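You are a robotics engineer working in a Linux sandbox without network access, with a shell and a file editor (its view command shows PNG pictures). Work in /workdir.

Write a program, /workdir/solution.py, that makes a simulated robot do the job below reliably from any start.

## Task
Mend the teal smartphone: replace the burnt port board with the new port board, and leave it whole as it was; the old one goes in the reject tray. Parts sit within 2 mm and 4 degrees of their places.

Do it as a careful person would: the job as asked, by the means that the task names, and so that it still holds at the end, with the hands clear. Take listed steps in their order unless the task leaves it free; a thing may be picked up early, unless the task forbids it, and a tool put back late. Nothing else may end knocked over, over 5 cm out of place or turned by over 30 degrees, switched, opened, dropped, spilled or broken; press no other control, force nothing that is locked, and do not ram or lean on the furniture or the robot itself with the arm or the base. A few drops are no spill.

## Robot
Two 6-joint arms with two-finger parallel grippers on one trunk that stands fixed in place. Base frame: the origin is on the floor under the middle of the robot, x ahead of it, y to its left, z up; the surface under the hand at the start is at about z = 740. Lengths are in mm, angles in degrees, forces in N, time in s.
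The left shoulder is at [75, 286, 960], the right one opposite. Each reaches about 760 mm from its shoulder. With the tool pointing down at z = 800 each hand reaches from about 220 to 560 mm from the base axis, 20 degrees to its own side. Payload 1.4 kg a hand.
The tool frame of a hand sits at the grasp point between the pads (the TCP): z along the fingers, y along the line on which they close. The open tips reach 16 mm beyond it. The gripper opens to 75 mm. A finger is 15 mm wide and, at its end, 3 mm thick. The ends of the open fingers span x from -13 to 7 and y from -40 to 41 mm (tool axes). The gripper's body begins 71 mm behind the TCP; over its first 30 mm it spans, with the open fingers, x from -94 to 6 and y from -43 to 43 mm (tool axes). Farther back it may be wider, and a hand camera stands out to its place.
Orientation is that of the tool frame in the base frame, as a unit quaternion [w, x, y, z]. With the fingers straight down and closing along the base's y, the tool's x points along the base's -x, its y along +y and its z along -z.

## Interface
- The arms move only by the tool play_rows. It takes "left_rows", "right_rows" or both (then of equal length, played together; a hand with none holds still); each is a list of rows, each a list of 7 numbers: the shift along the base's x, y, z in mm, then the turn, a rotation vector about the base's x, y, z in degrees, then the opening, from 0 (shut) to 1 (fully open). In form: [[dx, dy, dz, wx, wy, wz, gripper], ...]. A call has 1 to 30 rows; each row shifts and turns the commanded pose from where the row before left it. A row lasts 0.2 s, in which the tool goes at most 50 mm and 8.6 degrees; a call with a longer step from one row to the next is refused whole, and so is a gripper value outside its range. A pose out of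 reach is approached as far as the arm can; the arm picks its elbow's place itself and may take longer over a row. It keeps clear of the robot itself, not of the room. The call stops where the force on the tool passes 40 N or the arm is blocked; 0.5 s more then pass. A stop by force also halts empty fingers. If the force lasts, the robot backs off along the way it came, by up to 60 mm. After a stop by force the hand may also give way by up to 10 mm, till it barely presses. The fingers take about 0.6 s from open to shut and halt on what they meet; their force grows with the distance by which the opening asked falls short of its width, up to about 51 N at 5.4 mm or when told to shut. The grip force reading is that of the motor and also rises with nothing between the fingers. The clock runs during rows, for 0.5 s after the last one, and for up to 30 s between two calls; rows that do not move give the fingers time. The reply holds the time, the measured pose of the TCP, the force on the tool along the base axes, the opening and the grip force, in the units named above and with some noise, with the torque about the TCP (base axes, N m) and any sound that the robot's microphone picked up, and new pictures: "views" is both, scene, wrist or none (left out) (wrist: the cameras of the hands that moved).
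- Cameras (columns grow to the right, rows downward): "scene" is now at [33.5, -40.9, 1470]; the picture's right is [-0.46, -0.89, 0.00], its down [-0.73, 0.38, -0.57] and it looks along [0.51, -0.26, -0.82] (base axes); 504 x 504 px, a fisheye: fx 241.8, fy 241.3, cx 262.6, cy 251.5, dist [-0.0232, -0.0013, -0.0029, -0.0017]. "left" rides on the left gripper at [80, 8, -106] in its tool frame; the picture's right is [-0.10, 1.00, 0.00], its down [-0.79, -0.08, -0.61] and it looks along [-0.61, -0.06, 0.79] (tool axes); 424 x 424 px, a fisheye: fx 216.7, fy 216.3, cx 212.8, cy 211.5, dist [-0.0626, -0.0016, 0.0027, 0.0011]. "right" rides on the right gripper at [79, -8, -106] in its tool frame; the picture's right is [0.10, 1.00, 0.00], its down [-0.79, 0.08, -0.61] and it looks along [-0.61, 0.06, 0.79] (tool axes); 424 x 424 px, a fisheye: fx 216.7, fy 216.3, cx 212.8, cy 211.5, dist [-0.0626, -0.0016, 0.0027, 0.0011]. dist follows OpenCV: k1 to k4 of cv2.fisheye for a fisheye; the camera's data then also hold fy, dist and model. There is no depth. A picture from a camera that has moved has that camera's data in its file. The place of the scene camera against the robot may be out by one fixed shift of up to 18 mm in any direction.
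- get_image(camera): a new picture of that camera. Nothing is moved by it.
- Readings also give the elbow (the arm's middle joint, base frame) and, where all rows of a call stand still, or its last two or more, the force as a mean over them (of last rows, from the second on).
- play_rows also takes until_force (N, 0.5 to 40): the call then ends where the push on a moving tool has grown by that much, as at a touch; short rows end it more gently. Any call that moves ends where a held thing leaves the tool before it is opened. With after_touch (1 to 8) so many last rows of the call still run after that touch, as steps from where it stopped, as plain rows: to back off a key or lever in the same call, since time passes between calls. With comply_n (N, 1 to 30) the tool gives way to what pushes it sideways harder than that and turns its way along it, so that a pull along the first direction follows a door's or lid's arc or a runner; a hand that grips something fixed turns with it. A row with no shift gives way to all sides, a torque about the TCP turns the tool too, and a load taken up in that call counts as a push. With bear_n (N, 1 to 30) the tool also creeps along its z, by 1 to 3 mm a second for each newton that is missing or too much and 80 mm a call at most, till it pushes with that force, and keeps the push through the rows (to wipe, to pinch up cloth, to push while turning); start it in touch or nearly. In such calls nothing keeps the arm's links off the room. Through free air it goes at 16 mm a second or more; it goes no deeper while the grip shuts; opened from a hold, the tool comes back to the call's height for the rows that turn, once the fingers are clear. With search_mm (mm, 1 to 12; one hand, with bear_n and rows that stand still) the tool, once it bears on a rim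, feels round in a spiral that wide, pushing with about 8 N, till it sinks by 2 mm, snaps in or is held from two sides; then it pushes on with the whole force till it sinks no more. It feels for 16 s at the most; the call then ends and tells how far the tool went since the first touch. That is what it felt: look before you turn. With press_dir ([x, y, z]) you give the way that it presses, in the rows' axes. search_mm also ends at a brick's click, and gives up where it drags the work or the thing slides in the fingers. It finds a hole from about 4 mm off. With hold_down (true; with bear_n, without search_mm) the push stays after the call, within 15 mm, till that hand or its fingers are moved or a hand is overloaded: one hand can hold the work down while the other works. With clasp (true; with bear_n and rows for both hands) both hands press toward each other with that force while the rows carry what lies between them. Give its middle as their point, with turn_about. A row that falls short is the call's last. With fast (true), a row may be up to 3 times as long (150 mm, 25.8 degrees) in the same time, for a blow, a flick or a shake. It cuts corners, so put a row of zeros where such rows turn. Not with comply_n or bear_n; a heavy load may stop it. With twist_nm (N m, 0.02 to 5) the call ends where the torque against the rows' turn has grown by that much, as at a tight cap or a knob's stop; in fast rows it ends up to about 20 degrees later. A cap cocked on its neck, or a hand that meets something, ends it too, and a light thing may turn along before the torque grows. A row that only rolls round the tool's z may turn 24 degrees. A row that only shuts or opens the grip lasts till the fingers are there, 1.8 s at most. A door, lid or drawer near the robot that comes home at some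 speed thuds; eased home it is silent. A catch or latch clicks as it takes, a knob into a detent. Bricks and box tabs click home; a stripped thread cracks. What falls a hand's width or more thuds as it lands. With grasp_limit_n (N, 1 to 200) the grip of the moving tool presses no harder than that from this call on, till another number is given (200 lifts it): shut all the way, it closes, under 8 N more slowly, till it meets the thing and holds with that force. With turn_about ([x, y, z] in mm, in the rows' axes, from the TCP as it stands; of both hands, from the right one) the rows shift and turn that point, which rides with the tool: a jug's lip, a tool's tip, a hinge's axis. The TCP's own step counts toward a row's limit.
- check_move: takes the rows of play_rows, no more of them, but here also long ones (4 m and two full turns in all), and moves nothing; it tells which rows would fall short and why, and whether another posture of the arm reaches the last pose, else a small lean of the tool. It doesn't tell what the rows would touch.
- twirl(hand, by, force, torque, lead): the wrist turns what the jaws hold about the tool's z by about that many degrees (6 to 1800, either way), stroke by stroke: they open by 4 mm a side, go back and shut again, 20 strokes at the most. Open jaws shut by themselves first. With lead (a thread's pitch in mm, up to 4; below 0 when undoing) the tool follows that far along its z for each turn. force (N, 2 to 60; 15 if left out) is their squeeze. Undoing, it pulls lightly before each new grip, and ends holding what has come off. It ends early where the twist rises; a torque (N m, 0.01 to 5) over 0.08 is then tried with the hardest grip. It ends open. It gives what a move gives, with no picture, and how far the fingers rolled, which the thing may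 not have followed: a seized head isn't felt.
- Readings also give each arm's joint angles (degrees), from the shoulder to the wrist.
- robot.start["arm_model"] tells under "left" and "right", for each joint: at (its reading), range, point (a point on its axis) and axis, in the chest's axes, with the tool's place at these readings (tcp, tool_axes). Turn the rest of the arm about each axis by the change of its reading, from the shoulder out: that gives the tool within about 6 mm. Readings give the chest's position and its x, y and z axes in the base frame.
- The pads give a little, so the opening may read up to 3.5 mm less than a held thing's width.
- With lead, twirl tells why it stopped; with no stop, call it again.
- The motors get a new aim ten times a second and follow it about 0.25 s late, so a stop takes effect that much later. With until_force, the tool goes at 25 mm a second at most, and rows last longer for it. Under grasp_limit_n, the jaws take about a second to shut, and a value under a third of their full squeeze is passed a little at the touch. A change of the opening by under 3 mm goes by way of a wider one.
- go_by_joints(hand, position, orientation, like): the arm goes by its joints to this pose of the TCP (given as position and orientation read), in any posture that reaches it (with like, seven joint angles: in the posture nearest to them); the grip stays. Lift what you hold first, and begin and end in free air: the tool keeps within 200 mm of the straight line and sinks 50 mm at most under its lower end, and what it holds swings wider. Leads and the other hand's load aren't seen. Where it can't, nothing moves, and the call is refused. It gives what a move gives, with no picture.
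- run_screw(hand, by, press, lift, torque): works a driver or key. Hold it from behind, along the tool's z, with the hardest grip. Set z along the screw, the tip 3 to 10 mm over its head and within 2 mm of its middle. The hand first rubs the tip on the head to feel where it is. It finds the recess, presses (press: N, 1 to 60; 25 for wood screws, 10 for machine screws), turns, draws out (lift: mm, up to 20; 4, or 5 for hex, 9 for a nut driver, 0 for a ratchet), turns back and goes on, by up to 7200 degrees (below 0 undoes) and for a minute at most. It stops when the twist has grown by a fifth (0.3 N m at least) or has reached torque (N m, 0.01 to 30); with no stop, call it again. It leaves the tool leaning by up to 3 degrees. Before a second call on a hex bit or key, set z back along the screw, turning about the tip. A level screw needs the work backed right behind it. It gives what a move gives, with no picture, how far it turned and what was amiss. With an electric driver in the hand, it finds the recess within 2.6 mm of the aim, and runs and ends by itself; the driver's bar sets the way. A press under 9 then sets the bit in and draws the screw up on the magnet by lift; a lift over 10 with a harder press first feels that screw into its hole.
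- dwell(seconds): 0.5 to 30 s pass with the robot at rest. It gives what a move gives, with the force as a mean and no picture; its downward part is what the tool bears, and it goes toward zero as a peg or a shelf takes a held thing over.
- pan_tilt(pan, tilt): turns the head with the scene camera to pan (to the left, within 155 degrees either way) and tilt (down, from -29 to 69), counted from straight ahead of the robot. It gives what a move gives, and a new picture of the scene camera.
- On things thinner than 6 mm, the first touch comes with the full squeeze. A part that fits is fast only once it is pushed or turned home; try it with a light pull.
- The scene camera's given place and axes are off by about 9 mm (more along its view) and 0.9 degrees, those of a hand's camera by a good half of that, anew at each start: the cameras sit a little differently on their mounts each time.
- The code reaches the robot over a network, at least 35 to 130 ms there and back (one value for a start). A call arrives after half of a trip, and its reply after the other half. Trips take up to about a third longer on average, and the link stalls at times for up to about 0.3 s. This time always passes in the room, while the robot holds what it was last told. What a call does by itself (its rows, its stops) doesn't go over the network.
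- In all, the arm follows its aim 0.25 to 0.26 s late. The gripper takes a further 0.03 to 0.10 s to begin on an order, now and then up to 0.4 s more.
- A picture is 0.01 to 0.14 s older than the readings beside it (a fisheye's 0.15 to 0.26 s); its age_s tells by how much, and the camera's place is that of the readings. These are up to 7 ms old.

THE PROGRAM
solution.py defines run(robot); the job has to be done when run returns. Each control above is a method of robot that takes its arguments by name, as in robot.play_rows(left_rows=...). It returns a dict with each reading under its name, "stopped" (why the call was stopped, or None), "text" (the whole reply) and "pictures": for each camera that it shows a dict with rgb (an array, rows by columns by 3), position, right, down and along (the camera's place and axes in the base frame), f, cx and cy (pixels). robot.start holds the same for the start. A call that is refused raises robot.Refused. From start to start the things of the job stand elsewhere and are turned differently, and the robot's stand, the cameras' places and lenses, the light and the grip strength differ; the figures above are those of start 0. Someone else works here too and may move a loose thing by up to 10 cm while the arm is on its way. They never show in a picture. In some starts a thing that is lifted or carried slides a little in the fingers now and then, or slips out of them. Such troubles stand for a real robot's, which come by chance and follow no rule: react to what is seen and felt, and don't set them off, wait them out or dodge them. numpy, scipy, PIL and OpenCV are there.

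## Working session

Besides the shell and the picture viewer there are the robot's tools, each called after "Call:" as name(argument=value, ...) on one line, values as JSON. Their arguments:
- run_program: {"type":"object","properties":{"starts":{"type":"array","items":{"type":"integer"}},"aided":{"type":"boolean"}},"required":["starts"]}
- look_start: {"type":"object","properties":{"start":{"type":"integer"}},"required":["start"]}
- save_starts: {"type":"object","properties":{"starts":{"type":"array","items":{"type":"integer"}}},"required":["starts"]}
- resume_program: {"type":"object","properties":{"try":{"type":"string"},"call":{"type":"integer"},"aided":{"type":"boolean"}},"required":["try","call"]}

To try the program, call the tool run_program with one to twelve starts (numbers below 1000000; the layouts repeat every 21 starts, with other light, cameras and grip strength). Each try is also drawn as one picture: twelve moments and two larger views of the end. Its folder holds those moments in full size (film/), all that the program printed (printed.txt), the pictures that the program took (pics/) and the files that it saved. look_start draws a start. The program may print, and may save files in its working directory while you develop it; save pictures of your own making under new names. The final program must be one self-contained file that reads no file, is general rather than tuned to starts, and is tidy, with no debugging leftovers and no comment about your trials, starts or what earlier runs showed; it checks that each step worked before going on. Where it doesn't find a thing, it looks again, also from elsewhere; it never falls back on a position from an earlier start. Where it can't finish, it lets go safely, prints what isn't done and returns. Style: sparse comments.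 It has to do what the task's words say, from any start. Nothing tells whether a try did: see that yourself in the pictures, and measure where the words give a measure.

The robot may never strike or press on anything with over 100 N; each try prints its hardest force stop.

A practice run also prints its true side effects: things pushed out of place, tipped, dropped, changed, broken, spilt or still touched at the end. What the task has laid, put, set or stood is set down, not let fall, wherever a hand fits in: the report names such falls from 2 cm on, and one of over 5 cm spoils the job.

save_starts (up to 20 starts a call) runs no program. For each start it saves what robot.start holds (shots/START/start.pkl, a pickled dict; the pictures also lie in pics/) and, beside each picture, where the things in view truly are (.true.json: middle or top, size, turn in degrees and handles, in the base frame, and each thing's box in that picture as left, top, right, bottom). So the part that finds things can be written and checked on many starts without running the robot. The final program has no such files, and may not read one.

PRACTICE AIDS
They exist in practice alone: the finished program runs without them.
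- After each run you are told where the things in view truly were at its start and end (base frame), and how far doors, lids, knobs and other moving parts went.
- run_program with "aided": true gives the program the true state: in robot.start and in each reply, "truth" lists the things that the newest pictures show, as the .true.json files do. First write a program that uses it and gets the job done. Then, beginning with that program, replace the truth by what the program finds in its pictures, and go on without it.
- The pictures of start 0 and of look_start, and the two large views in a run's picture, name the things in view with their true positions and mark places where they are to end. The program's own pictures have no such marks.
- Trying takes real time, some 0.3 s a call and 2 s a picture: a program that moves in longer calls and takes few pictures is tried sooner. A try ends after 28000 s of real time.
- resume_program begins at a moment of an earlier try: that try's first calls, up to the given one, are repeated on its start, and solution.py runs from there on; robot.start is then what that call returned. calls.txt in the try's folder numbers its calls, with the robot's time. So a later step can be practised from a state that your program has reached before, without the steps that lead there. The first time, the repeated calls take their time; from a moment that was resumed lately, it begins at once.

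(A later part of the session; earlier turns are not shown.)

```bash
cd /workdir && cat mk.sh && wc -l src/*.py dev/dbg.py && cat src/a_vision.py
```

```text
#!/bin/bash
cd /workdir; cat src/a_vision.py src/b_arm.py src/c_job.py dev/dbg.py "$@" > solution.py; python -c "import ast;ast.parse(open('solution.py').read())"
  339 src/a_vision.py
  103 src/b_arm.py
  441 src/c_job.py
   17 src/d_run.py
   28 dev/dbg.py
  928 total
"""Replace the port board of the teal phone, with the right arm and its camera.

Cover and speaker are laid on the mat, the burnt board goes to the tray, then the new
board, the speaker and the cover go in. Poses are 4x4 matrices; units mm, degrees, N.
"""
import cv2
import numpy as np
from numpy.linalg import inv, norm
from scipy.spatial.transform import Rotation

# ---------------------------------------------------------------- geometry


def turn(vector):
    return Rotation.from_rotvec(np.radians(np.asarray(vector, float))).as_matrix()


def angles(R):
    return np.degrees(Rotation.from_matrix(R).as_rotvec())


def spin(yaw):
    return turn([0, 0, yaw])


def yaw_of(T):
    return np.degrees(np.arctan2(T[1, 0], T[0, 0]))


def pose(place=(0, 0, 0), R=np.eye(3)):
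    T = np.eye(4)
    T[:3, :3], T[:3, 3] = R, place
    return T


def pose_from_axes(place, axes):
    u, _, vt = np.linalg.svd(np.array(axes).T)
    return pose(place, u @ vt)


def apply(T, points):
    return np.asarray(points, float) @ T[:3, :3].T + T[:3, 3]


def gap(A, B):
    """Shift and rotation vector that lead from pose A to pose B."""
    return np.r_[B[:3, 3] - A[:3, 3], angles(B[:3, :3] @ A[:3, :3].T)]


def shifted(T, step):
    return pose(T[:3, 3] + step[:3], turn(step[3:]) @ T[:3, :3])


def flattened(T):
    return pose(T[:3, 3], spin(yaw_of(T)))


def lift(T, height):
    return pose([0, 0, height]) @ T


def upright(yaw, lean=0):
    """Fingers down, turned by yaw and leaning about the line on which they close."""
    return spin(yaw) @ turn([0, -lean, 0]) @ np.diag([-1.0, 1.0, -1.0])


# ---------------------------------------------------------------- edge models
# An edge point is a row: place, direction (anticlockwise round its patch), and RGB
# weights under which the patch is brighter than its surroundings.

LIGHT = np.array([0.35, 0.35, 0.35])
WHITE = np.array([1.0, 0.0, 0.0])
TEAL = np.array([-0.6, 1.0, -0.55])
BLUE = np.array([-1.0, 0.0, 1.0])
BRASS = np.array([0.2, 0.8, -1.0])
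OLIVE = np.array([-0.3, 1.3, -1.0])
ORANGE = np.array([0.3, -0.2, -1.0])
RED = np.array([1.0, -1.0, 0.0])
BLACK = np.array([-0.3, -0.4, -0.5])


def line(a, b, colour, n, trim=0.0):
    a, b = np.array(a, float), np.array(b, float)
    t = trim + (1 - 2 * trim) * (np.arange(n)[:, None] + 0.5) / n
    return np.hstack([a + t * (b - a), np.tile(np.r_[(b - a) / norm(b - a), colour], (n, 1))])


def arc(centre, radius, colour, n, start=0, end=360):
    a = np.radians(start + (np.arange(n) + 0.5) / n * (end - start))
    c, s = np.cos(a), np.sin(a)
    return np.column_stack([centre + radius * np.column_stack([c, s, 0 * a]), -s, c, 0 * a, np.tile(colour, (n, 1))])


def chain(corners, z, colour, counts, trim=0.1):
    P = [(x, y, z) for x, y in corners]
    return np.vstack([line(a, b, colour, n, trim) for a, b, n in zip(P, P[1:] + P[:1], counts)])


def box(centre, hx, hy, radius, colour, counts):
    """Rounded rectangle; counts are the points on a corner, a side along x and a side along y."""
    c, rows = np.array(centre, float), []
    for i, (sx, sy) in enumerate(((1, 1), (-1, 1), (-1, -1), (1, -1))):
        rows.append(arc(c + [sx * (hx - radius), sy * (hy - radius), 0], radius, colour, counts[0], 90 * i, 90 * i + 90))
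    for s in (1, -1):
        rows.append(line(c + [s * (hx - radius), s * hy, 0], c + [-s * (hx - radius), s * hy, 0], colour, counts[1]))
        rows.append(line(c + [s * hx, -s * (hy - radius), 0], c + [s * hx, s * (hy - radius), 0], colour, counts[2]))
    return np.vstack(rows)


def facing(edges, eye):
    """Above zero where the wall under an edge point is turned toward the eye."""
    d = eye - edges[:, :3]
    return (d[:, 0] * edges[:, 4] - d[:, 1] * edges[:, 3]) / d[:, 2]


def silhouette(edges, eye, foot=0.0):
    edges[facing(edges, eye) > 0, 2] = foot
    return edges


def holder_edges(eye):
    rows = [box([0, 0, 15.3], 56.95, 99.43, 1.5, WHITE, (0, 30, 50))]
    for s in (1, -1):
        rows.append(chain([(15 * s, 87.5 * s), (15 * s, 95.74 * s), (-15 * s, 95.74 * s), (-15 * s, 87.5 * s)],
                          17.8, ORANGE, (4, 8, 4)))
        for y in (32, -32):
            rows.append(chain([(46.3 * s, y - 10 * s), (54.14 * s, y - 10 * s), (54.14 * s, y + 10 * s),
                               (46.3 * s, y + 10 * s)], 17.8, ORANGE, (4, 6, 4)))
    return np.vstack(rows)


def cover_edges(eye):
    top, foot = arc([0, 8, 28.7], 17.5, -TEAL, 32), arc([0, 8, 8], 18.3, -TEAL, 32)
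    return np.vstack([box([0, 0, 8], 37.5, 80, 9.63, TEAL, (4, 12, 28)),
                      box([21.97, -56.09, 8.5], 7.42, 20.23, 7.41, -TEAL, (3, 0, 8)),
                      top[facing(top, eye) < 0.03], foot[facing(foot, eye) > 0.2]])


def phone_edges(eye):
    cover = cover_edges(eye - [0, 0, 19])
    cover[:, 2] += 19
    return np.vstack([holder_edges(eye), cover])


def speaker_edges(eye):
    return np.vstack([silhouette(box([0, 0, 4], 25.6, 12.5, 2, -LIGHT, (0, 12, 6)), eye),
                      box([0, 2.65, 4], 10.57, 6.97, 3.9, LIGHT, (2, 8, 4)),
                      box([0, 2.6, 4], 7.88, 4.42, 1.5, -LIGHT, (1, 6, 3)),
                      chain([(-4.28, -10.8), (4.28, -10.8), (0, -5.25)], 4, LIGHT, (3, 3, 3), 0.2),
                      arc([15.7, 0.2, 4], 2.3, BRASS, 6), arc([-15.7, 0.2, 4], 2.3, BRASS, 6)])


def new_board_edges(eye):
    outline = chain([(-19, -10), (19, -10), (19, 9.7), (4, 9.7), (-4, 9.7), (-19, 9.7)], 2.2, BLUE, (12, 0, 5, 0, 5))
    chip = [(-6.1, -8.32), (5.37, -8.32), (5.37, -4.37), (0, -4.37), (-2.93, -2.6), (-2.93, 1.36), (-6.1, 1.36)]
    rows = [silhouette(outline, eye, 0.5), chain(chip, 2.47, [0, -0.4, -0.7], (5, 2, 3, 0, 2, 1, 5)),
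            chain([(-4.5, 10.4), (-4.5, 1.62), (4.5, 1.62), (4.5, 10.4)], 3.22, -BLUE, (3, 4, 3))]
    for s in (1, -1):
        rows += [arc([15.67 * s, -0.13, 2.2], 2.26, BRASS, 10),
                 line([19.2 * s, -8 * s, 3.1], [19.2 * s, 8 * s, 3.1], BLUE, 8),
                 line([23.37 * s, -8 * s, 3.4], [23.37 * s, 8 * s, 3.4], -BLUE, 8)]
    return np.vstack(rows)


def burnt_board_edges(eye):
    outline = chain([(-9, 9.9), (-23, 9.9), (-23, -9.8), (23, -9.8), (23, 9.9), (9, 9.9)], 2.4, OLIVE, (6, 8, 16, 8, 6))
    return np.vstack([silhouette(outline, eye), arc([16, 0, 2.2], 2.9, BRASS, 6), arc([-16, 0, 2.2], 2.9, BRASS, 6),
                      arc([0, 3.1, 2.2], 13, -BRASS, 8, -40, 25), arc([0, 3.1, 2.2], 13, -BRASS, 8, 155, 220)])


def tray_edges(eye):
    return silhouette(box([0, 0, 22], 42.5, 55.1, 10.8, RED, (3, 14, 18)), eye, 2.5)


FINGER = np.array([[-53.5, 2.4, -41.85], [-6.9, 0, 14.15], [7, 0, 14.15], [7, 2.68, 14.15], [7, 7.5, -12.83],
                   [7, 21.7, -46.85]])


def finger(width, side):
    return (FINGER + [0, width / 2, 0]) * [1, side, 1]


def finger_edges(width):
    rows = []
    for side in (1, -1):
        P = finger(width, side)
        for a, b, n, trim in zip(P, P[1:], (30, 5, 3, 12, 20), (0.02, 0.15, 0.4, 0.08, 0.08)):
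            rows.append(line(a, b, BLACK, n, trim) if side < 0 else line(b, a, BLACK, n, trim))
    return np.vstack(rows)


class Thing:
    """Its frame is at the middle of its underside; size is length, width and the height of its top face."""

    def __init__(self, name, edges, size, enough, width=None, home=None):
        self.name, self.edges, self.size = name, edges, np.array(size, float)
        self.enough = enough        # share of the edge points that must agree with a picture
        self.width = width          # between the fingers
        self.home = home            # pose in the holder's frame
        self.pose, self.known, self.at_home = None, False, False

    def corners(self, margin=0.0):
        x, y = self.size[:2] / 2 + margin
        return np.array([[x, y, 0], [-x, y, 0], [-x, -y, 0], [x, -y, 0]])


# ---------------------------------------------------------------- vision


class View:
    """A picture of the hand's camera, with a mask over what hides the bench."""

    def __init__(self, picture):
        self.lens = picture
        self.rgb = picture['rgb'].astype(np.float32)
        self.mask = np.zeros(self.rgb.shape[:2], np.uint8)
        self.room = None

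    def pixel(self, X):
        r = np.hypot(X[..., 0], X[..., 1]) + 1e-9
        theta = np.arctan2(r, X[..., 2])
        d = theta * np.polyval([*self.lens['dist'][::-1], 1], theta ** 2) / r
        return np.stack([self.lens['f'] * d * X[..., 0] + self.lens['cx'],
                         self.lens['fy'] * d * X[..., 1] + self.lens['cy']], -1)

    def hide(self, T, polygon):
        P = np.vstack([np.linspace(a, b, 8) for a, b in zip(polygon, np.roll(polygon, -1, 0))])
        outline = [self.pixel(apply(T, P)).round().astype(np.int32)]
        cv2.fillPoly(self.mask, outline, 1)
        cv2.polylines(self.mask, outline, True, 1, 6)

    def hide_hand(self, mount, width):
        for s in (1, -1):
            root = [[7, s * (width / 2 + 30), -72], [-60, s * (width / 2 + 30), -72], [-60, s * width / 2, -72]]
            self.hide(mount, np.vstack([finger(width, s), root]))
        self.mask[int(self.pixel(apply(mount, [7, 0, -66]))[1]):] = 1

    def shows(self, uv):
        inside = norm(uv - np.array(self.mask.shape) / 2, axis=-1) < 0.48 * len(self.mask)
        return inside & (sample(self.mask, uv) == 0)

    def project(self, T, edges):
        """Pixels of edge points, with the directions along and across the edge."""
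        p = self.pixel(apply(T, edges[:, :3]))
        along = self.pixel(apply(T, edges[:, :3] + 0.2 * edges[:, 3:6])) - p
        along /= norm(along, axis=1, keepdims=True)
        return p, along, np.column_stack([-along[:, 1], along[:, 0]])

    def from_above(self, T, z, half, grain):
        """The plane at height z of frame T as a square picture, rows along x, and where it is seen."""
        g = np.arange(-half, half + 1) * grain
        uv = self.pixel(apply(T, np.stack(np.broadcast_arrays(g[:, None], g[None], z), -1)))
        return sample(self.rgb, uv), self.shows(uv)

    def nearest_edges(self, T, edges, reach):
        """The best step in colour across each edge point: place, normal, weight, visibility."""
        p, along, across = self.project(T, edges)
        s = np.arange(-reach - 1.5, reach + 1.51, 0.5)
        uv = (p[:, None, None] + s[None, :, None, None] * across[:, None, None]
              + np.array([-1, 0, 1.0])[None, None, :, None] * along[:, None, None])
        profile = (sample(self.rgb, uv).mean(2) * edges[:, None, 6:]).sum(-1)
        step, s = profile[:, :-4] + profile[:, 1:-3] - profile[:, 3:-1] - profile[:, 4:], s[2:-2]
        k = np.argmax((step * np.exp(-0.5 * (s / (1.2 * reach)) ** 2))[:, 1:-1], 1) + 1
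        a, b, c = (step[np.arange(len(k)), k + i] for i in (-1, 0, 1))
        offset = s[k] + 0.5 * np.clip(0.5 * (a - c) / np.minimum(a - 2 * b + c, -1e-6), -1, 1)
        shown = self.shows(p)
        return p + offset[:, None] * across, across, shown * (b > 12) * np.minimum(b / 40, 1), shown

    def shift_scores(self, T, edges, shifts):
        down, right = np.gradient(cv2.GaussianBlur(self.rgb, (0, 0), 1.0), axis=(0, 1))
        p, _, across = self.project(T, edges)
        uv = p[:, None] + shifts
        slope = sample(right, uv) * across[:, None, :1] + sample(down, uv) * across[:, None, 1:]
        return np.clip(-(slope * edges[:, None, 6:]).sum(-1) / 8, -0.3, 1).mean(0)


def sample(image, uv):
    flat = uv.astype(np.float32).reshape(len(uv), -1, 2)
    return cv2.remap(image, flat[..., 0], flat[..., 1], cv2.INTER_LINEAR).reshape(uv.shape[:-1] + image.shape[2:])


def track(pairs, guess, spread, pivot, reaches, least_shown, x=np.zeros(6)):
    """Fit one pose to (view, edges) pairs, near the guess. Returns it and the share of points that agree."""
    def moved(x):
        return guess @ pose(pivot + x[:3], turn(x[3:])) @ pose(-pivot)

    def misfit(x):
        T = moved(x)
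        return np.concatenate([((view.pixel(apply(T, edges[:, :3])) - hit[0]) * hit[1]).sum(1)
                               for (view, edges), hit in zip(pairs, hits)])

    prior = (0.25 / np.array(spread, float)) ** 2
    for reach in reaches:
        hits = [view.nearest_edges(moved(x), edges, reach) for view, edges in pairs]
        weight = np.concatenate([hit[2] for hit in hits])
        for _ in range(3):
            e = misfit(x)
            J = np.column_stack([(misfit(x + 0.01 * v) - e) / 0.01 for v in np.eye(6)])
            w = weight / (1 + (4 * e / reach) ** 2) ** 2
            x = x - np.linalg.solve(J.T @ (J * w[:, None]) + np.diag(prior), J.T @ (w * e) + prior * x)
    shown = sum(hit[3].sum() for hit in hits)
    return moved(x), ((weight > 0) & (np.abs(misfit(x)) < 0.7)).sum() / max(shown, least_shown * len(weight))


def scan(view, thing, T, reach, swing, count):
    """The most promising shifts and turns of a thing in the plane of its face, round the pose T."""
    radius, face = norm(thing.size[:2]) / 2, thing.size[2]
    grain = max(0.8, radius / 40)
    n, rim = int(reach / grain), int((radius + 30) / grain)
    image, shown = view.from_above(T, face, n + rim, grain)
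    gx, gy = np.gradient(cv2.GaussianBlur(image, (0, 0), 1.0) / 6, axis=(0, 1)) * shown[..., None]
    eye, responses, found = inv(T)[:3, 3], {}, []
    for yaw in np.linspace(-swing, swing, 2 * int(np.ceil(np.radians(swing) * radius / grain / 2.5)) + 1):
        R = spin(yaw)
        edges = thing.edges(eye @ R)
        P, along = edges[:, :3] @ R.T, edges[:, 3:6] @ R.T
        P = eye + (P - eye) * (face - eye[2]) / (P[:, 2:] - eye[2])
        cells = np.clip(np.round(P[:, :2] / grain).astype(int), -rim, rim) + rim
        sectors = np.round(np.arctan2(along[:, 1], along[:, 0]) * 8 / np.pi).astype(int) % 16
        score = np.zeros((2 * n + 1, 2 * n + 1), np.float32)
        for (i, j), sector, colour in zip(cells, sectors, edges[:, 6:].astype(np.float32)):
            key = (sector, *colour)
            if key not in responses:
                a = sector * np.pi / 8
                responses[key] = np.clip(float(np.cos(a)) * (gy @ colour) - float(np.sin(a)) * (gx @ colour), -1, 1)
            score += responses[key][i:i + 2 * n + 1, j:j + 2 * n + 1]
        i, j = np.unravel_index(score.argmax(), score.shape)
        found.append((score[i, j] / len(edges), pose([(i - n) * grain, (j - n) * grain, 0], R)))
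    return [T @ step for _, step in sorted(found, key=lambda f: -f[0])[:count]]


def match(view, thing, T, reach, swing, spread, count=2, least_shown=0.45):
    """The best fit of a thing round the pose T (camera frame), and how much of it agrees."""
    reaches = (8, 6, 4, 3, 2, 2) if thing.size[1] > 100 else (3, 3, 2, 2)
    fits = []
    for guess in scan(view, thing, T, reach, swing, count):
        edges = thing.edges(inv(guess)[:3, 3])
        fits.append(track([(view, edges)], guess, spread, np.array([0, 0, thing.size[2]]), reaches, least_shown))
    return max(fits, key=lambda fit: fit[1])
```

```bash
cd /workdir && cat src/b_arm.py src/d_run.py dev/dbg.py
```

```text
# ---------------------------------------------------------------- the arm


class Arm:
    """The right arm, in the frame of its readings. Commands lead each joint by its friction band."""

    JOINTS = [0, 1, 3, 4, 5, 6]
    BAND = np.array([0.25, 0.85, 0.35, 0.35, 0.25, 0.38])
    TURNOVER = np.array([0.15, 0.15, 0.3, 0.3, 0.5, 0.4])

    def __init__(self, robot):
        self.robot, self.opening, self.heard = robot, 75.0, ''
        model, chest = robot.start['arm_model']['right'], np.array(robot.start['chest position'])
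        self.zero, self.limits, points, axes = (np.array(model[key])[self.JOINTS]
                                                for key in ('at', 'range', 'point', 'axis'))
        self.points, self.axes = points + chest, axes / norm(axes, axis=1, keepdims=True)
        self.tip = pose_from_axes(model['tcp'] + chest, model['tool_axes'])
        self.read(robot.start)
        self.restart()

    def forward(self, q):
        T, axes, points = np.eye(4), [], []
        for axis, point, R in zip(self.axes, self.points, turn(self.axes * (q - self.zero)[:, None])):
            axes.append(T[:3, :3] @ axis)
            points.append(apply(T, point))
            T = T @ pose(point - R @ point, R)
        T = T @ self.tip
        return T, np.vstack([np.radians(np.cross(axes, T[:3, 3] - points)).T, np.transpose(axes)])

    def inverse(self, T, q):
        for _ in range(20):
            now, J = self.forward(q)
            error = gap(now, T)
            if np.abs(error).max() < 1e-3:
                break
            step = np.linalg.solve(J.T @ J + 1e-4 * np.eye(6), J.T @ error)
            q = q + step / max(1, np.abs(step).max() / 15)
        return q

    def bearing(self, T):
        x, y = T[:2, 3] - self.points[0, :2]
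        return np.degrees(np.arctan2(y, x))

    def strain(self, T):
        """Zero for an easy pose; it grows as the elbow straightens or a joint nears its limit."""
        q = self.inverse(T, np.array([self.bearing(T), 40, 80, 60, 90, -50]))
        if np.abs(gap(self.forward(q)[0], T)).max() > 0.1:
            return 1000
        margin = np.minimum(q - self.limits[:, 0], self.limits[:, 1] - q).min()
        return 0.05 * max(0, 54 - q[2]) ** 2 + 100 * (q[2] < 34) + 100 * (margin < 5)

    def read(self, reply):
        w, x, y, z = reply['right_orientation']
        self.pose = pose(reply['right_position'], Rotation.from_quat([x, y, z, w]).as_matrix())
        self.q = self.inverse(self.pose, np.array(reply['right_joint angles'])[self.JOINTS])
        self.width, self.push = reply['right_width'], reply['right_ft_force'][2]
        self.reply = reply  #D

    def restart(self):
        self.aim, self.aim_q, self.command = self.pose, self.q, self.pose
        self.side, self.offset = np.zeros(6), np.zeros(6)

    def play(self, steps, **options):
        rows = []
        for step in steps:
            n = int(max(norm(step[:3]) / 45, norm(step[3:]) / 8)) + 1
            rows += [[*map(float, step / n), min(self.opening / 75, 1.0)]] * n
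        for i in range(0, len(rows), 30):
            reply = self.robot.play_rows(right_rows=rows[i:i + 30], **options)
            self.read(reply)
            self.heard += ' '.join(part for part in reply['text'].split('\n') if 'heard' in part)
            extra(reply)  #D
            if reply['stopped']:
                self.restart()
                break

    def glide(self, *goals, step=25, flip=True):
        """Straight lines through the goals. Without flip, the joints are taken to keep their directions."""
        steps = []
        for goal in goals:
            way = gap(self.aim, goal)
            n = int(max(norm(way[:3]) / step, norm(way[3:]) / 6)) + 1
            for k in range(1, n + 1):
                q = self.inverse(shifted(self.aim, way * k / n), self.aim_q)
                self.side = np.clip(self.side + flip * (q - self.aim_q) / self.TURNOVER, -1, 1)
                command = self.forward(q + self.offset + self.side * self.BAND)[0]
                steps.append(gap(self.command, command))
                self.aim_q, self.command = q, command
            self.aim = goal
        self.play(steps + [np.zeros(6)])

    def learn(self):
        """Add most of the present error to later commands. Only for a hand in free air."""
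        error = gap(self.pose, self.aim)
        error[:3] = 0.75 * np.clip(error[:3], -8, 8)
        error[3:] -= np.clip(error[3:], -0.3, 0.3)
        self.offset = self.offset + np.linalg.solve(self.forward(self.aim_q)[1], error)

    def jaws(self, opening):
        self.opening = opening
        self.play([np.zeros(6)] * (3 if opening else 4), grasp_limit_n=30)


def run(robot):
    job = Job(robot)
    steps = job.steps()
    try:
        while steps:
            say('STEP', steps[0][0])  #D
            job.persist(*steps[0][1:])
            keep(job, steps[0][0])  #D
            steps.pop(0)
        print('The phone is mended.')
    except (Unfinished, robot.Refused) as trouble:
        print(f'Stopped: {trouble}. Not done: {", ".join(step[0] for step in steps)}.')
    finally:  #D
        keep(job); dump()  #D
    job.withdraw()
import pickle, numpy as np
np.set_printoptions(linewidth=200,suppress=True,precision=1)
LOG=[]; OUT=open('out.txt','w'); NCALL=[0]
def say(*a): print(*a,file=OUT,flush=True)
def extra(rep):
    ex=[l for l in rep['text'].split('\n') if not l.startswith(('left_','right_','chest','head','clock','left joints','right joints'))]
    if ex or rep['stopped']: say('   >>',rep['stopped'],ex)
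def shot(J,v):
    p={k:x for k,x in v.lens.items()}
    say('look',sum(t=='pic' for t,_ in LOG))
    LOG.append(('pic',dict(pic=p,X=J.mount,tool=J.tool(),rep={k:x for k,x in J.arm.reply.items() if k not in('pictures','text')},H=J.holder.pose,held=J.held and J.held.name,grip=J.grip,notes=[])))
def note(*a): [r for t,r in LOG if t=='pic'][-1]['notes'].append(a)
def keep(J,tag='end'):
    import copy
    th={k:dict(pose=v.pose,at_home=v.at_home) for k,v in J.__dict__.items() if isinstance(v,Thing)}
    say('KEEP',tag,J.arm.reply['clock'])
    LOG.append(('state',copy.deepcopy(dict(tag=tag,th=th,held=[k for k in th if getattr(J,k) is J.held],J={k:v for k,v in J.__dict__.items() if k not in('robot','arm','held') and k not in th},A={k:v for k,v in J.arm.__dict__.items() if k not in('robot','reply')}))))
def revive(robot,name,tag='end'):
    st=[r for t,r in pickle.load(open(f'/workdir/runs/{name}/log.pkl','rb')) if t=='state' and r['tag']==tag][-1]
    s=robot.start
    if 'right' not in s.get('pictures',{}): s['pictures']={'right':dict(position=[0,0,0],right=[1,0,0],down=[0,1,0],along=[0,0,1])}
    J=Job(robot); J.__dict__.update(st['J']); J.arm.__dict__.update(st['A'])
    for k,v in st['th'].items():
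        if k!='held': getattr(J,k).__dict__.update(v)
    J.held=getattr(J,st['held'][0]) if st['held'] else None
    if not J.cover.at_home: J.holder.edges=holder_edges
    return J
def dump(): pickle.dump(LOG, open('log.pkl', 'wb'))
```

```bash
cd /workdir && cat src/c_job.py
```

```text
# ---------------------------------------------------------------- the job
# The room frame has the x and y of the readings, and z upward from the mat.

CARRY = 39
TRAY_FLOOR = 4
BOARD_HOME = pose([0, 63.5, 19])


class Unfinished(Exception):
    """The job cannot go on."""


class Retry(Exception):
    """A check failed; the step starts again from the present state."""


class Job:
    def __init__(self, robot):
        self.robot, self.arm = robot, Arm(robot)
        picture = robot.start['pictures']['right']
        camera = pose_from_axes(picture['position'], [picture[axis] for axis in ('right', 'down', 'along')])
        self.mount = inv(camera) @ self.arm.pose
        self.height, self.tilt = 748.0, np.eye(3)
        self.holder = Thing('phone', phone_edges, (114, 199, 15.3), 0.75)
        self.tray = Thing('reject tray', tray_edges, (85, 110, 22), 0.75)
        self.cover = Thing('back cover', cover_edges, (75, 160, 8), 0.62, 34, pose([0, 0, 19]))
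        self.speaker = Thing('speaker', speaker_edges, (52, 26, 4), 0.62, 52, lift(BOARD_HOME, 3))
        self.burnt = Thing('burnt board', burnt_board_edges, (46, 20, 3), 0.6, 46, BOARD_HOME)
        self.new = Thing('new board', new_board_edges, (46, 20, 3), 0.74, 46, BOARD_HOME)
        self.cover.at_home = self.speaker.at_home = self.burnt.at_home = True
        self.held, self.grip, self.goal = None, None, self.tool()

    # ---- moving

    def true_tilt(self, T):
        Z = spin(self.arm.bearing(T))
        return Z @ self.tilt @ Z.T

    def tool(self):
        T = self.arm.pose
        return pose(T[:3, 3] - [0, 0, self.height], self.true_tilt(T) @ T[:3, :3])

    def reading(self, T):
        return pose(T[:3, 3] + [0, 0, self.height], self.true_tilt(T).T @ T[:3, :3])

    def go(self, *goals, free=True, **options):
        self.goal = goals[-1]
        self.arm.glide(*map(self.reading, goals), **options)
        say('go', goals[-1][:3, 3].round(), gap(goals[-1], self.tool()).round(1), self.arm.push, self.arm.width, self.arm.reply['clock'])  #D
        if self.held and self.arm.width < self.held.width - 5:
            part = self.held
            self.release()
            part.known = False
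            raise Retry(f'the {part.name} left the fingers')
        if free:
            self.arm.learn()

    def lowest(self, T):
        """Height of the fingertips, or of the held part, with the tool at T."""
        points = [[x, s * (self.arm.width / 2 + 3), 16] for x in (-7, 7) for s in (1, -1)]
        if self.held:
            points += list(apply(inv(self.grip), self.held.corners()))
        return apply(T, points)[:, 2].min()

    def at_height(self, T, height):
        return lift(T, height - self.lowest(T))

    def clearance(self):
        return 66 if self.cover.at_home else CARRY

    def rise(self):
        goal = self.at_height(self.goal, self.clearance())
        for k in range(4):
            if self.lowest(self.tool()) > self.clearance() - 6:
                return
            self.go(goal, step=6, flip=k == 0)
        raise Unfinished('the hand does not come up')

    def travel(self, T):
        self.rise()
        self.go(self.at_height(T, max(self.lowest(T), self.clearance())), T)

    def above(self, T, height):
        """A slanted way down keeps the base joint turning one way, so that its play stays taken up."""
        return pose(spin(self.arm.bearing(T)) @ [0, -0.35 * height, height]) @ T

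    def easiest(self, options):
        """Of (cost, tool poses, value) options, the value of the one that the arm does best."""
        least, choice = 1000, None
        for cost, poses, value in sorted(options, key=lambda option: option[0]):
            if cost < least:
                total = cost + max(self.arm.strain(self.reading(T)) for T in poses)
                if total < least:
                    least, choice = total, value
                    dbg_cost = cost  #D
        say('easiest', round(least, 1), choice is not None and dbg_cost)  #D
        return choice

    # ---- looking

    def snap(self):
        return View(self.robot.get_image(camera='right')['pictures']['right'])

    def look(self):
        """A view with the hand masked; it also shows how a held part sits in the fingers."""
        view = self.snap()
        view.room = self.mount @ inv(self.tool())
        view.hide_hand(self.mount, self.arm.width)
        shot(self, view)  #D
        if self.held:
            guess = self.mount @ inv(self.grip)
            firm = match(view, self.held, guess, 10, 3, (1, 3, 1, 0.15, 0.15, 0.15))
            slid = match(view, self.held, guess, 10, 3, (1, 6, 4, 15, 1, 3))
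            T, quality = slid if slid[1] > firm[1] + 0.12 else firm
            say('  held', self.held.name, round(firm[1], 2), round(slid[1], 2), gap(np.eye(4), inv(guess) @ T))  #D
            note('held', self.held.name, T, quality)  #D
            if quality > 0.7 * self.held.enough:
                self.grip = inv(T) @ self.mount
            view.hide(self.mount @ inv(self.grip) @ pose([0, 0, self.held.size[2]]), self.held.corners())
        return view

    def calibrate(self):
        """Find the camera's true place on the hand from the outlines of the fingers."""
        pairs, shifts = [], np.mgrid[-20:21, -20:21].reshape(2, -1).T
        for opening in (10, 42, 75):
            self.arm.jaws(opening)
            pairs.append((self.snap(), finger_edges(self.arm.width)))
        depths = (-8, -4, 0, 4, 8)
        scores = np.array([sum(view.shift_scores(lift(self.mount, z), edges, shifts) for view, edges in pairs)
                           for z in depths])
        k, i = np.unravel_index(scores.argmax(), scores.shape)
        start = np.r_[shifts[i] * 140 / pairs[0][0].lens['f'], depths[k]] @ self.mount[:3, :3]
        mount, quality = track(pairs, self.mount, [3.3] * 3 + [0.35] * 3, inv(self.mount)[:3, 3], (6, 4, 3, 2, 2), 1,
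                               np.r_[start, 0, 0, 0])
        say('calibrate', round(quality, 2), inv(mount)[:3, 3])  #D
        if quality > 0.7:
            self.mount = mount
        return quality > 0.7

    def level_on(self, T):
        """From the holder's pose in the camera, correct the height and the tilt of the readings."""
        seen, read = inv(T) @ self.mount, self.arm.pose
        Y, Z = spin(-angles(seen[:3, :3] @ read[:3, :3].T)[2]), spin(self.arm.bearing(read))
        self.holder.pose = pose((read[:3, 3] - Y @ seen[:3, 3]) * [1, 1, 0], Y)
        self.height = read[2, 3] - seen[2, 3]
        self.tilt = Z.T @ Y @ seen[:3, :3] @ read[:3, :3].T @ Z

    def where(self, thing):
        return self.holder.pose @ thing.home if thing.at_home else thing.pose

    def accept(self, view, thing, T):
        thing.known = True
        if thing is self.holder:
            self.level_on(T)
            view.room = self.mount @ inv(self.tool())
        else:
            thing.pose = flattened(inv(view.room) @ T)

    def spread(self, thing):
        return (6, 6, 4, 1, 1, 3) if thing is self.holder else (10, 10, 3, 1, 1, 10)

    def confirm(self, thing, view=None):
        """See a thing again near its last pose. A part at home is seen through the holder."""
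        view, thing = view or self.look(), self.holder if thing.at_home else thing
        T, quality = match(view, thing, view.room @ thing.pose, 18, 8, self.spread(thing))
        say('  sight', thing.name, round(quality, 2), gap(thing.pose, inv(view.room) @ T), (inv(view.room) @ T)[:3, 3])  #D
        note('sight', thing.name, T, quality)  #D
        if quality < 0.85 * thing.enough:
            thing.known = False
            raise Retry(f'the {thing.name} is not where it was')
        self.accept(view, thing, T)
        return view

    def search(self, view, thing, point):
        """Seek a thing anywhere within 140 mm of a point."""
        levels = (0,) if thing.width is None else (4, 20) if thing is self.cover else (9, 0, 20)
        swing = 60 if thing is self.holder else 90 if thing is self.tray else 180
        best = (None, 0)
        for x, y in sorted(((x, y) for x in (-90, 0, 90) for y in (-90, 0, 90)), key=norm):
            for z in levels:
                guess = view.room @ pose([point[0] + x, point[1] + y, z], thing.pose[:3, :3])
                if best[1] < 0.88 and (thing.size[1] > 100 or view.shows(view.pixel(guess[None, :3, 3]))[0] or x == y):
                    fit = match(view, thing, guess, 50, swing, self.spread(thing), 2, 0.7)
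                    best = max(best, fit, key=lambda f: f[1])
        say('  search', thing.name, round(best[1], 2), (inv(view.room) @ best[0])[:3, 3], round(yaw_of(inv(view.room) @ best[0]), 1))  #D
        note('sight', thing.name, *best)  #D
        if best[1] >= thing.enough:
            self.accept(view, thing, best[0])
        return thing.known

    def survey(self, point):
        """Go where a point of the bench shows clear of the fingers."""
        eye, options = inv(self.mount)[:3, 3], []
        for yaw in (90, 60, 30, 0):
            for lean in (0, 10, 20, 30):
                for ahead in (0.25, 0.45):
                    T = self.at_height(pose(R=upright(yaw, lean)), CARRY + 2 if self.held else 85)
                    start, sightline = apply(T, eye), T[:3, :3] @ [-ahead, 0, 1]
                    T[:2, 3] = point[:2] - (start - sightline * start[2] / sightline[2])[:2]
                    options.append((lean + abs(yaw - 90) / 6 + 60 * ahead, [T], T))
        T = self.easiest(options)
        if T is not None:
            self.travel(T)

    def find(self, thing):
        """If a thing's place is in doubt, look round where it was last, then over the whole bench."""
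        thing = self.holder if thing.at_home else thing
        nearby = [thing.pose[:3, 3] + [x, y, 0] for x, y in ((0, 0), (0, -90), (0, 90), (80, 0), (-80, 0))]
        for point in nearby + [apply(self.holder.pose, [-30, y, 0]) for y in (200, 70, -70, -200)]:
            if not thing.known:
                self.survey(point)
                self.search(self.look(), thing, point)
        if not thing.known:
            raise Unfinished(f'the {thing.name} is not to be seen')

    def find_phone(self):
        start = self.tool()
        for shift in ((0, 0), (0, 120), (0, -120), (90, 0), (-50, 0)):
            if any(shift):
                self.go(pose([*shift, 0]) @ start)
            view = self.look()
            ahead = pose(self.tool()[:3, 3] * [1, 1, 0] + [110, 0, 0])
            T, quality = match(view, self.holder, view.room @ ahead, 240, 180, (30, 30, 30, 8, 8, 10), 4, 0.7)
            say('phone', round(quality, 2))  #D
            if quality > 0.65:
                return self.level_on(T)
        raise Unfinished('the phone is not to be seen')

    def free_spot(self, part, wishes):
        """A pose on bare mat, with room for the fingers, near one of the wished places beside the holder."""
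        half, grain = 80, 2.0
        footprint = np.maximum(part.size[:2] + 16, [part.width + 30, 0]) / grain
        for wish in wishes:
            T = self.holder.pose @ pose([*wish, 0])
            self.survey(T[:3, 3])
            view = self.look()
            image, shown = view.from_above(view.room @ T, 0, half, grain)
            red, _, blue = cv2.GaussianBlur(image, (0, 0), 1.5).transpose(2, 0, 1)
            bare = (shown & (blue > 1.25 * red)).astype(np.uint8)
            fits = cv2.erode(bare, np.ones(footprint.astype(int) // 2 * 2 + 1, np.uint8), borderValue=0)
            places = (np.argwhere(fits) - half) * grain
            note('bare', part.name, bare, image)  #D
            if len(places):
                say('spot', wish, places[norm(places, axis=1).argmin()])  #D
                return T @ pose([*places[norm(places, axis=1).argmin()], 0])
        raise Unfinished(f'there is no room on the mat for the {part.name}')

    # ---- handling

    def choose_grip(self, part, places):
        """The tool's pose in the part's frame: round the cover's knob, or at the ends of a small part."""
        grips = []
        if part is self.cover:
            for yaw in (90, 75, 60, 105, 45, 120):
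                grips += [(abs(yaw - 90) / 10 + lean, pose([0, 8, 30], upright(yaw, lean))) for lean in (0, 5, 10, 15)]
        else:
            for yaw in (90, 270):
                for lean in range(0, 32, 2):
                    R = upright(yaw, lean)
                    place = [0, -(R @ [min(3.5, lean / 4), 0, 16])[1], -(R @ [7, 0, 16])[2]]
                    grips.append((lean + (yaw - 90) / 2, pose(place, R)))
        grip = self.easiest([(cost, [lift(P, h) @ G for P in places for h in (0, 25)], G) for cost, G in grips])
        if grip is None:
            raise Unfinished(f'the {part.name} is out of reach')
        return grip

    def reach_round(self, part, grip):
        """Bring the open fingers down on both sides of a part."""
        sink = 0 if part is self.cover else 1.5 if part is self.new else 3
        self.rise()
        self.arm.opening = 62 if part is self.cover else part.width + 14
        self.travel(self.above(self.where(part) @ grip, 38))
        for height in (25, 14, 6):
            if height != 14:
                self.confirm(part)
            self.go(self.above(lift(self.where(part) @ grip, -sink), height), step=4, flip=height == 25)
        allowed = (5, 4, 5) if part is self.cover else (5, 3.5, 0.8)
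        for depth in (sink, sink + 3):
            self.go(lift(self.where(part) @ grip, -depth), step=4, flip=False, free=False)
            miss = (inv(self.where(part)) @ self.tool())[:3, 3] - grip[:3, 3]
            if miss[2] < allowed[2]:
                break
        say('miss', miss)  #D
        if (np.abs(miss[:2]) > allowed[:2]).any() or not (-3.2 if part is self.new else -6) < miss[2] < allowed[2] + 1:
            raise Retry(f'the fingers are not round the {part.name}')

    def pick(self, part, destination):
        if self.held is part:
            return
        self.find(part)
        grip = self.choose_grip(part, [self.where(part), destination])
        self.reach_round(part, grip)
        self.arm.jaws(0)
        if abs(self.arm.width - part.width) > 3:
            self.arm.jaws(part.width + 14)
            raise Retry(f'the fingers missed the {part.name}')
        self.grip = inv(self.where(part)) @ self.tool()
        if part is self.cover:
            closing = self.grip[:3, 1]
            self.grip[:3, 3] -= closing * ((self.grip[:3, 3] - [0, 8, 0]) @ closing)
        else:
            self.grip = pose(self.grip[:3, 3] * [0, 1, 1], grip[:3, :3])
        self.held, part.at_home, self.holder.edges = part, False, holder_edges
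        self.go(lift(self.goal, 16), step=3, free=False)
        self.rise()

    def release(self):
        part, self.held = self.held, None
        part.pose = flattened(self.tool() @ inv(self.grip))
        self.arm.jaws(62 if part is self.cover else part.width + 10)

    def lay_down(self, goal):
        """Lower the held part until it rests, as it would with the tool at the goal, and let go."""
        self.go(self.above(goal, 18), step=6)
        self.go(self.above(goal, 7), step=4, flip=False)
        for depth in (4, 9):
            self.go(lift(goal, -depth), step=4, flip=False, free=False)
            if gap(goal, self.tool())[2] < 3 + depth / 3:
                self.release()
                return self.rise()
        raise Retry(f'something is in the way of the {self.held.name}')

    # ---- steps

    def prepare(self):
        way = np.array([280, 300, 1000]) - self.robot.start['left_position']
        self.robot.play_rows(left_rows=[[*map(float, way / 10), 0, 0, 0, 1]] * 10)
        self.find_phone()
        for y in (-170, 0, -220):
            self.survey(apply(self.holder.pose, [0, y, 0]))
            if self.calibrate():
                break
        else:
            raise Unfinished('the fingers are not to be seen')
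        self.find(self.holder)
        self.tray.pose = self.new.pose = self.holder.pose @ pose([-20, 170, 0])

    def set_aside(self, part, wishes):
        spot = self.free_spot(part, wishes)
        self.pick(part, spot)
        self.travel(self.at_height(spot @ self.grip, CARRY))
        self.look()
        self.lay_down(spot @ self.grip)
        self.confirm(part)

    def in_tray(self):
        """A tool pose with the burnt board on the middle of the tray's floor, leaning in where that is far."""
        centre, options = self.tray.pose[:3, 3], []
        inward = spin(self.arm.bearing(self.tray.pose)) @ [0, -1, 0]
        for yaw in (90, 110, 130, 145, 60):
            for lean in range(0, 44, 4):
                T = pose(R=turn(inward * lean) @ upright(yaw))
                T[:2, 3] = centre[:2] - (T @ inv(self.grip))[:2, 3]
                T = self.at_height(T, centre[2] + TRAY_FLOOR)
                options.append((lean + abs(yaw - 90) / 20, [T, lift(T, CARRY)], T))
        goal = self.easiest(options)
        if goal is None:
            raise Unfinished('the reject tray is out of reach')
        return goal

    def discard(self):
        self.find(self.tray)
        self.pick(self.burnt, self.where(self.burnt))
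        self.travel(self.at_height(self.in_tray(), CARRY))
        self.confirm(self.tray)
        self.lay_down(self.in_tray())
        self.burnt.pose[2, 3] = self.tray.pose[2, 3] + TRAY_FLOOR
        self.confirm(self.burnt)

    def at_home_error(self):
        error = gap(self.held.home, inv(self.holder.pose) @ self.tool() @ inv(self.grip))
        say('seat error', error)  #D
        return error

    def seat(self, part, stand_off):
        """Dab the part onto its guides, correcting after each miss, until it sinks or snaps in."""
        def goal():
            return pose(bias) @ lift(self.holder.pose @ part.home @ self.grip, stand_off)

        bias = np.zeros(3)
        self.travel(self.above(goal(), 15))
        self.confirm(self.holder)
        for k in range(30):
            self.arm.heard = ''
            self.go(lift(goal(), 7), self.above(goal(), 12), goal(), lift(goal(), -10), step=4, free=False)
            self.confirm(self.holder)
            error = self.at_home_error()
            if part is not self.new and error[2] < stand_off - 1.5:
                for depth in (18, 28, 40):
                    if 'snap' not in self.arm.heard:
                        self.go(lift(goal(), -depth), step=3, flip=False, free=False)
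            if 'snap' in self.arm.heard or (part is self.new and error[2] < 4.2):
                return
            bias -= 0.6 * self.holder.pose[:3, :3] @ (error[:3] * [1, 1, 0])
        raise Unfinished(f'the {part.name} does not go in')

    def install(self, part, stand_off):
        self.find(self.holder)
        self.pick(part, self.holder.pose @ part.home)
        keep(self, part.name + ' held')  #D
        self.seat(part, stand_off)
        self.release()
        part.at_home = True
        self.rise()
        view = self.confirm(self.holder)
        home = view.room @ self.where(part)
        T, quality = match(view, part, home, 8, 8, (5, 5, 0.2, 0.2, 0.2, 5))
        error = gap(np.eye(4), inv(home) @ T)
        say('installed', part.name, round(quality, 2), error)  #D
        note('sight', part.name, T, quality)  #D
        if quality < 0.6 * part.enough or norm(error[:2]) > 2 or abs(error[5]) > 4:
            part.at_home = part.known = False
            raise Retry(f'the {part.name} does not sit right')

    def persist(self, step, *arguments):
        for _ in range(8):
            try:
                return step(*arguments)
            except Retry as trouble:
                reason = str(trouble)
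                say('RETRY', reason)  #D
        raise Unfinished(reason)

    def steps(self):
        aside = [(-88, -140), (-100, 20), (-70, 240), (0, -195), (0, 195)]
        return [('find the phone', self.prepare),
                ('take off the back cover', self.set_aside, self.cover, [(0, -195), (-60, -195), (0, 195)]),
                ('take out the speaker', self.set_aside, self.speaker, aside),
                ('put the burnt board in the tray', self.discard),
                ('fit the new board', self.install, self.new, 6.5),
                ('refit the speaker', self.install, self.speaker, 3.5),
                ('refit the back cover', self.install, self.cover, 5)]

    def withdraw(self):
        """Set down whatever is held and take the hand clear."""
        if self.held:
            self.go(self.at_height(self.goal, -3), step=4, free=False)
            self.release()
        self.go(self.at_height(self.goal, 110), step=10)
```

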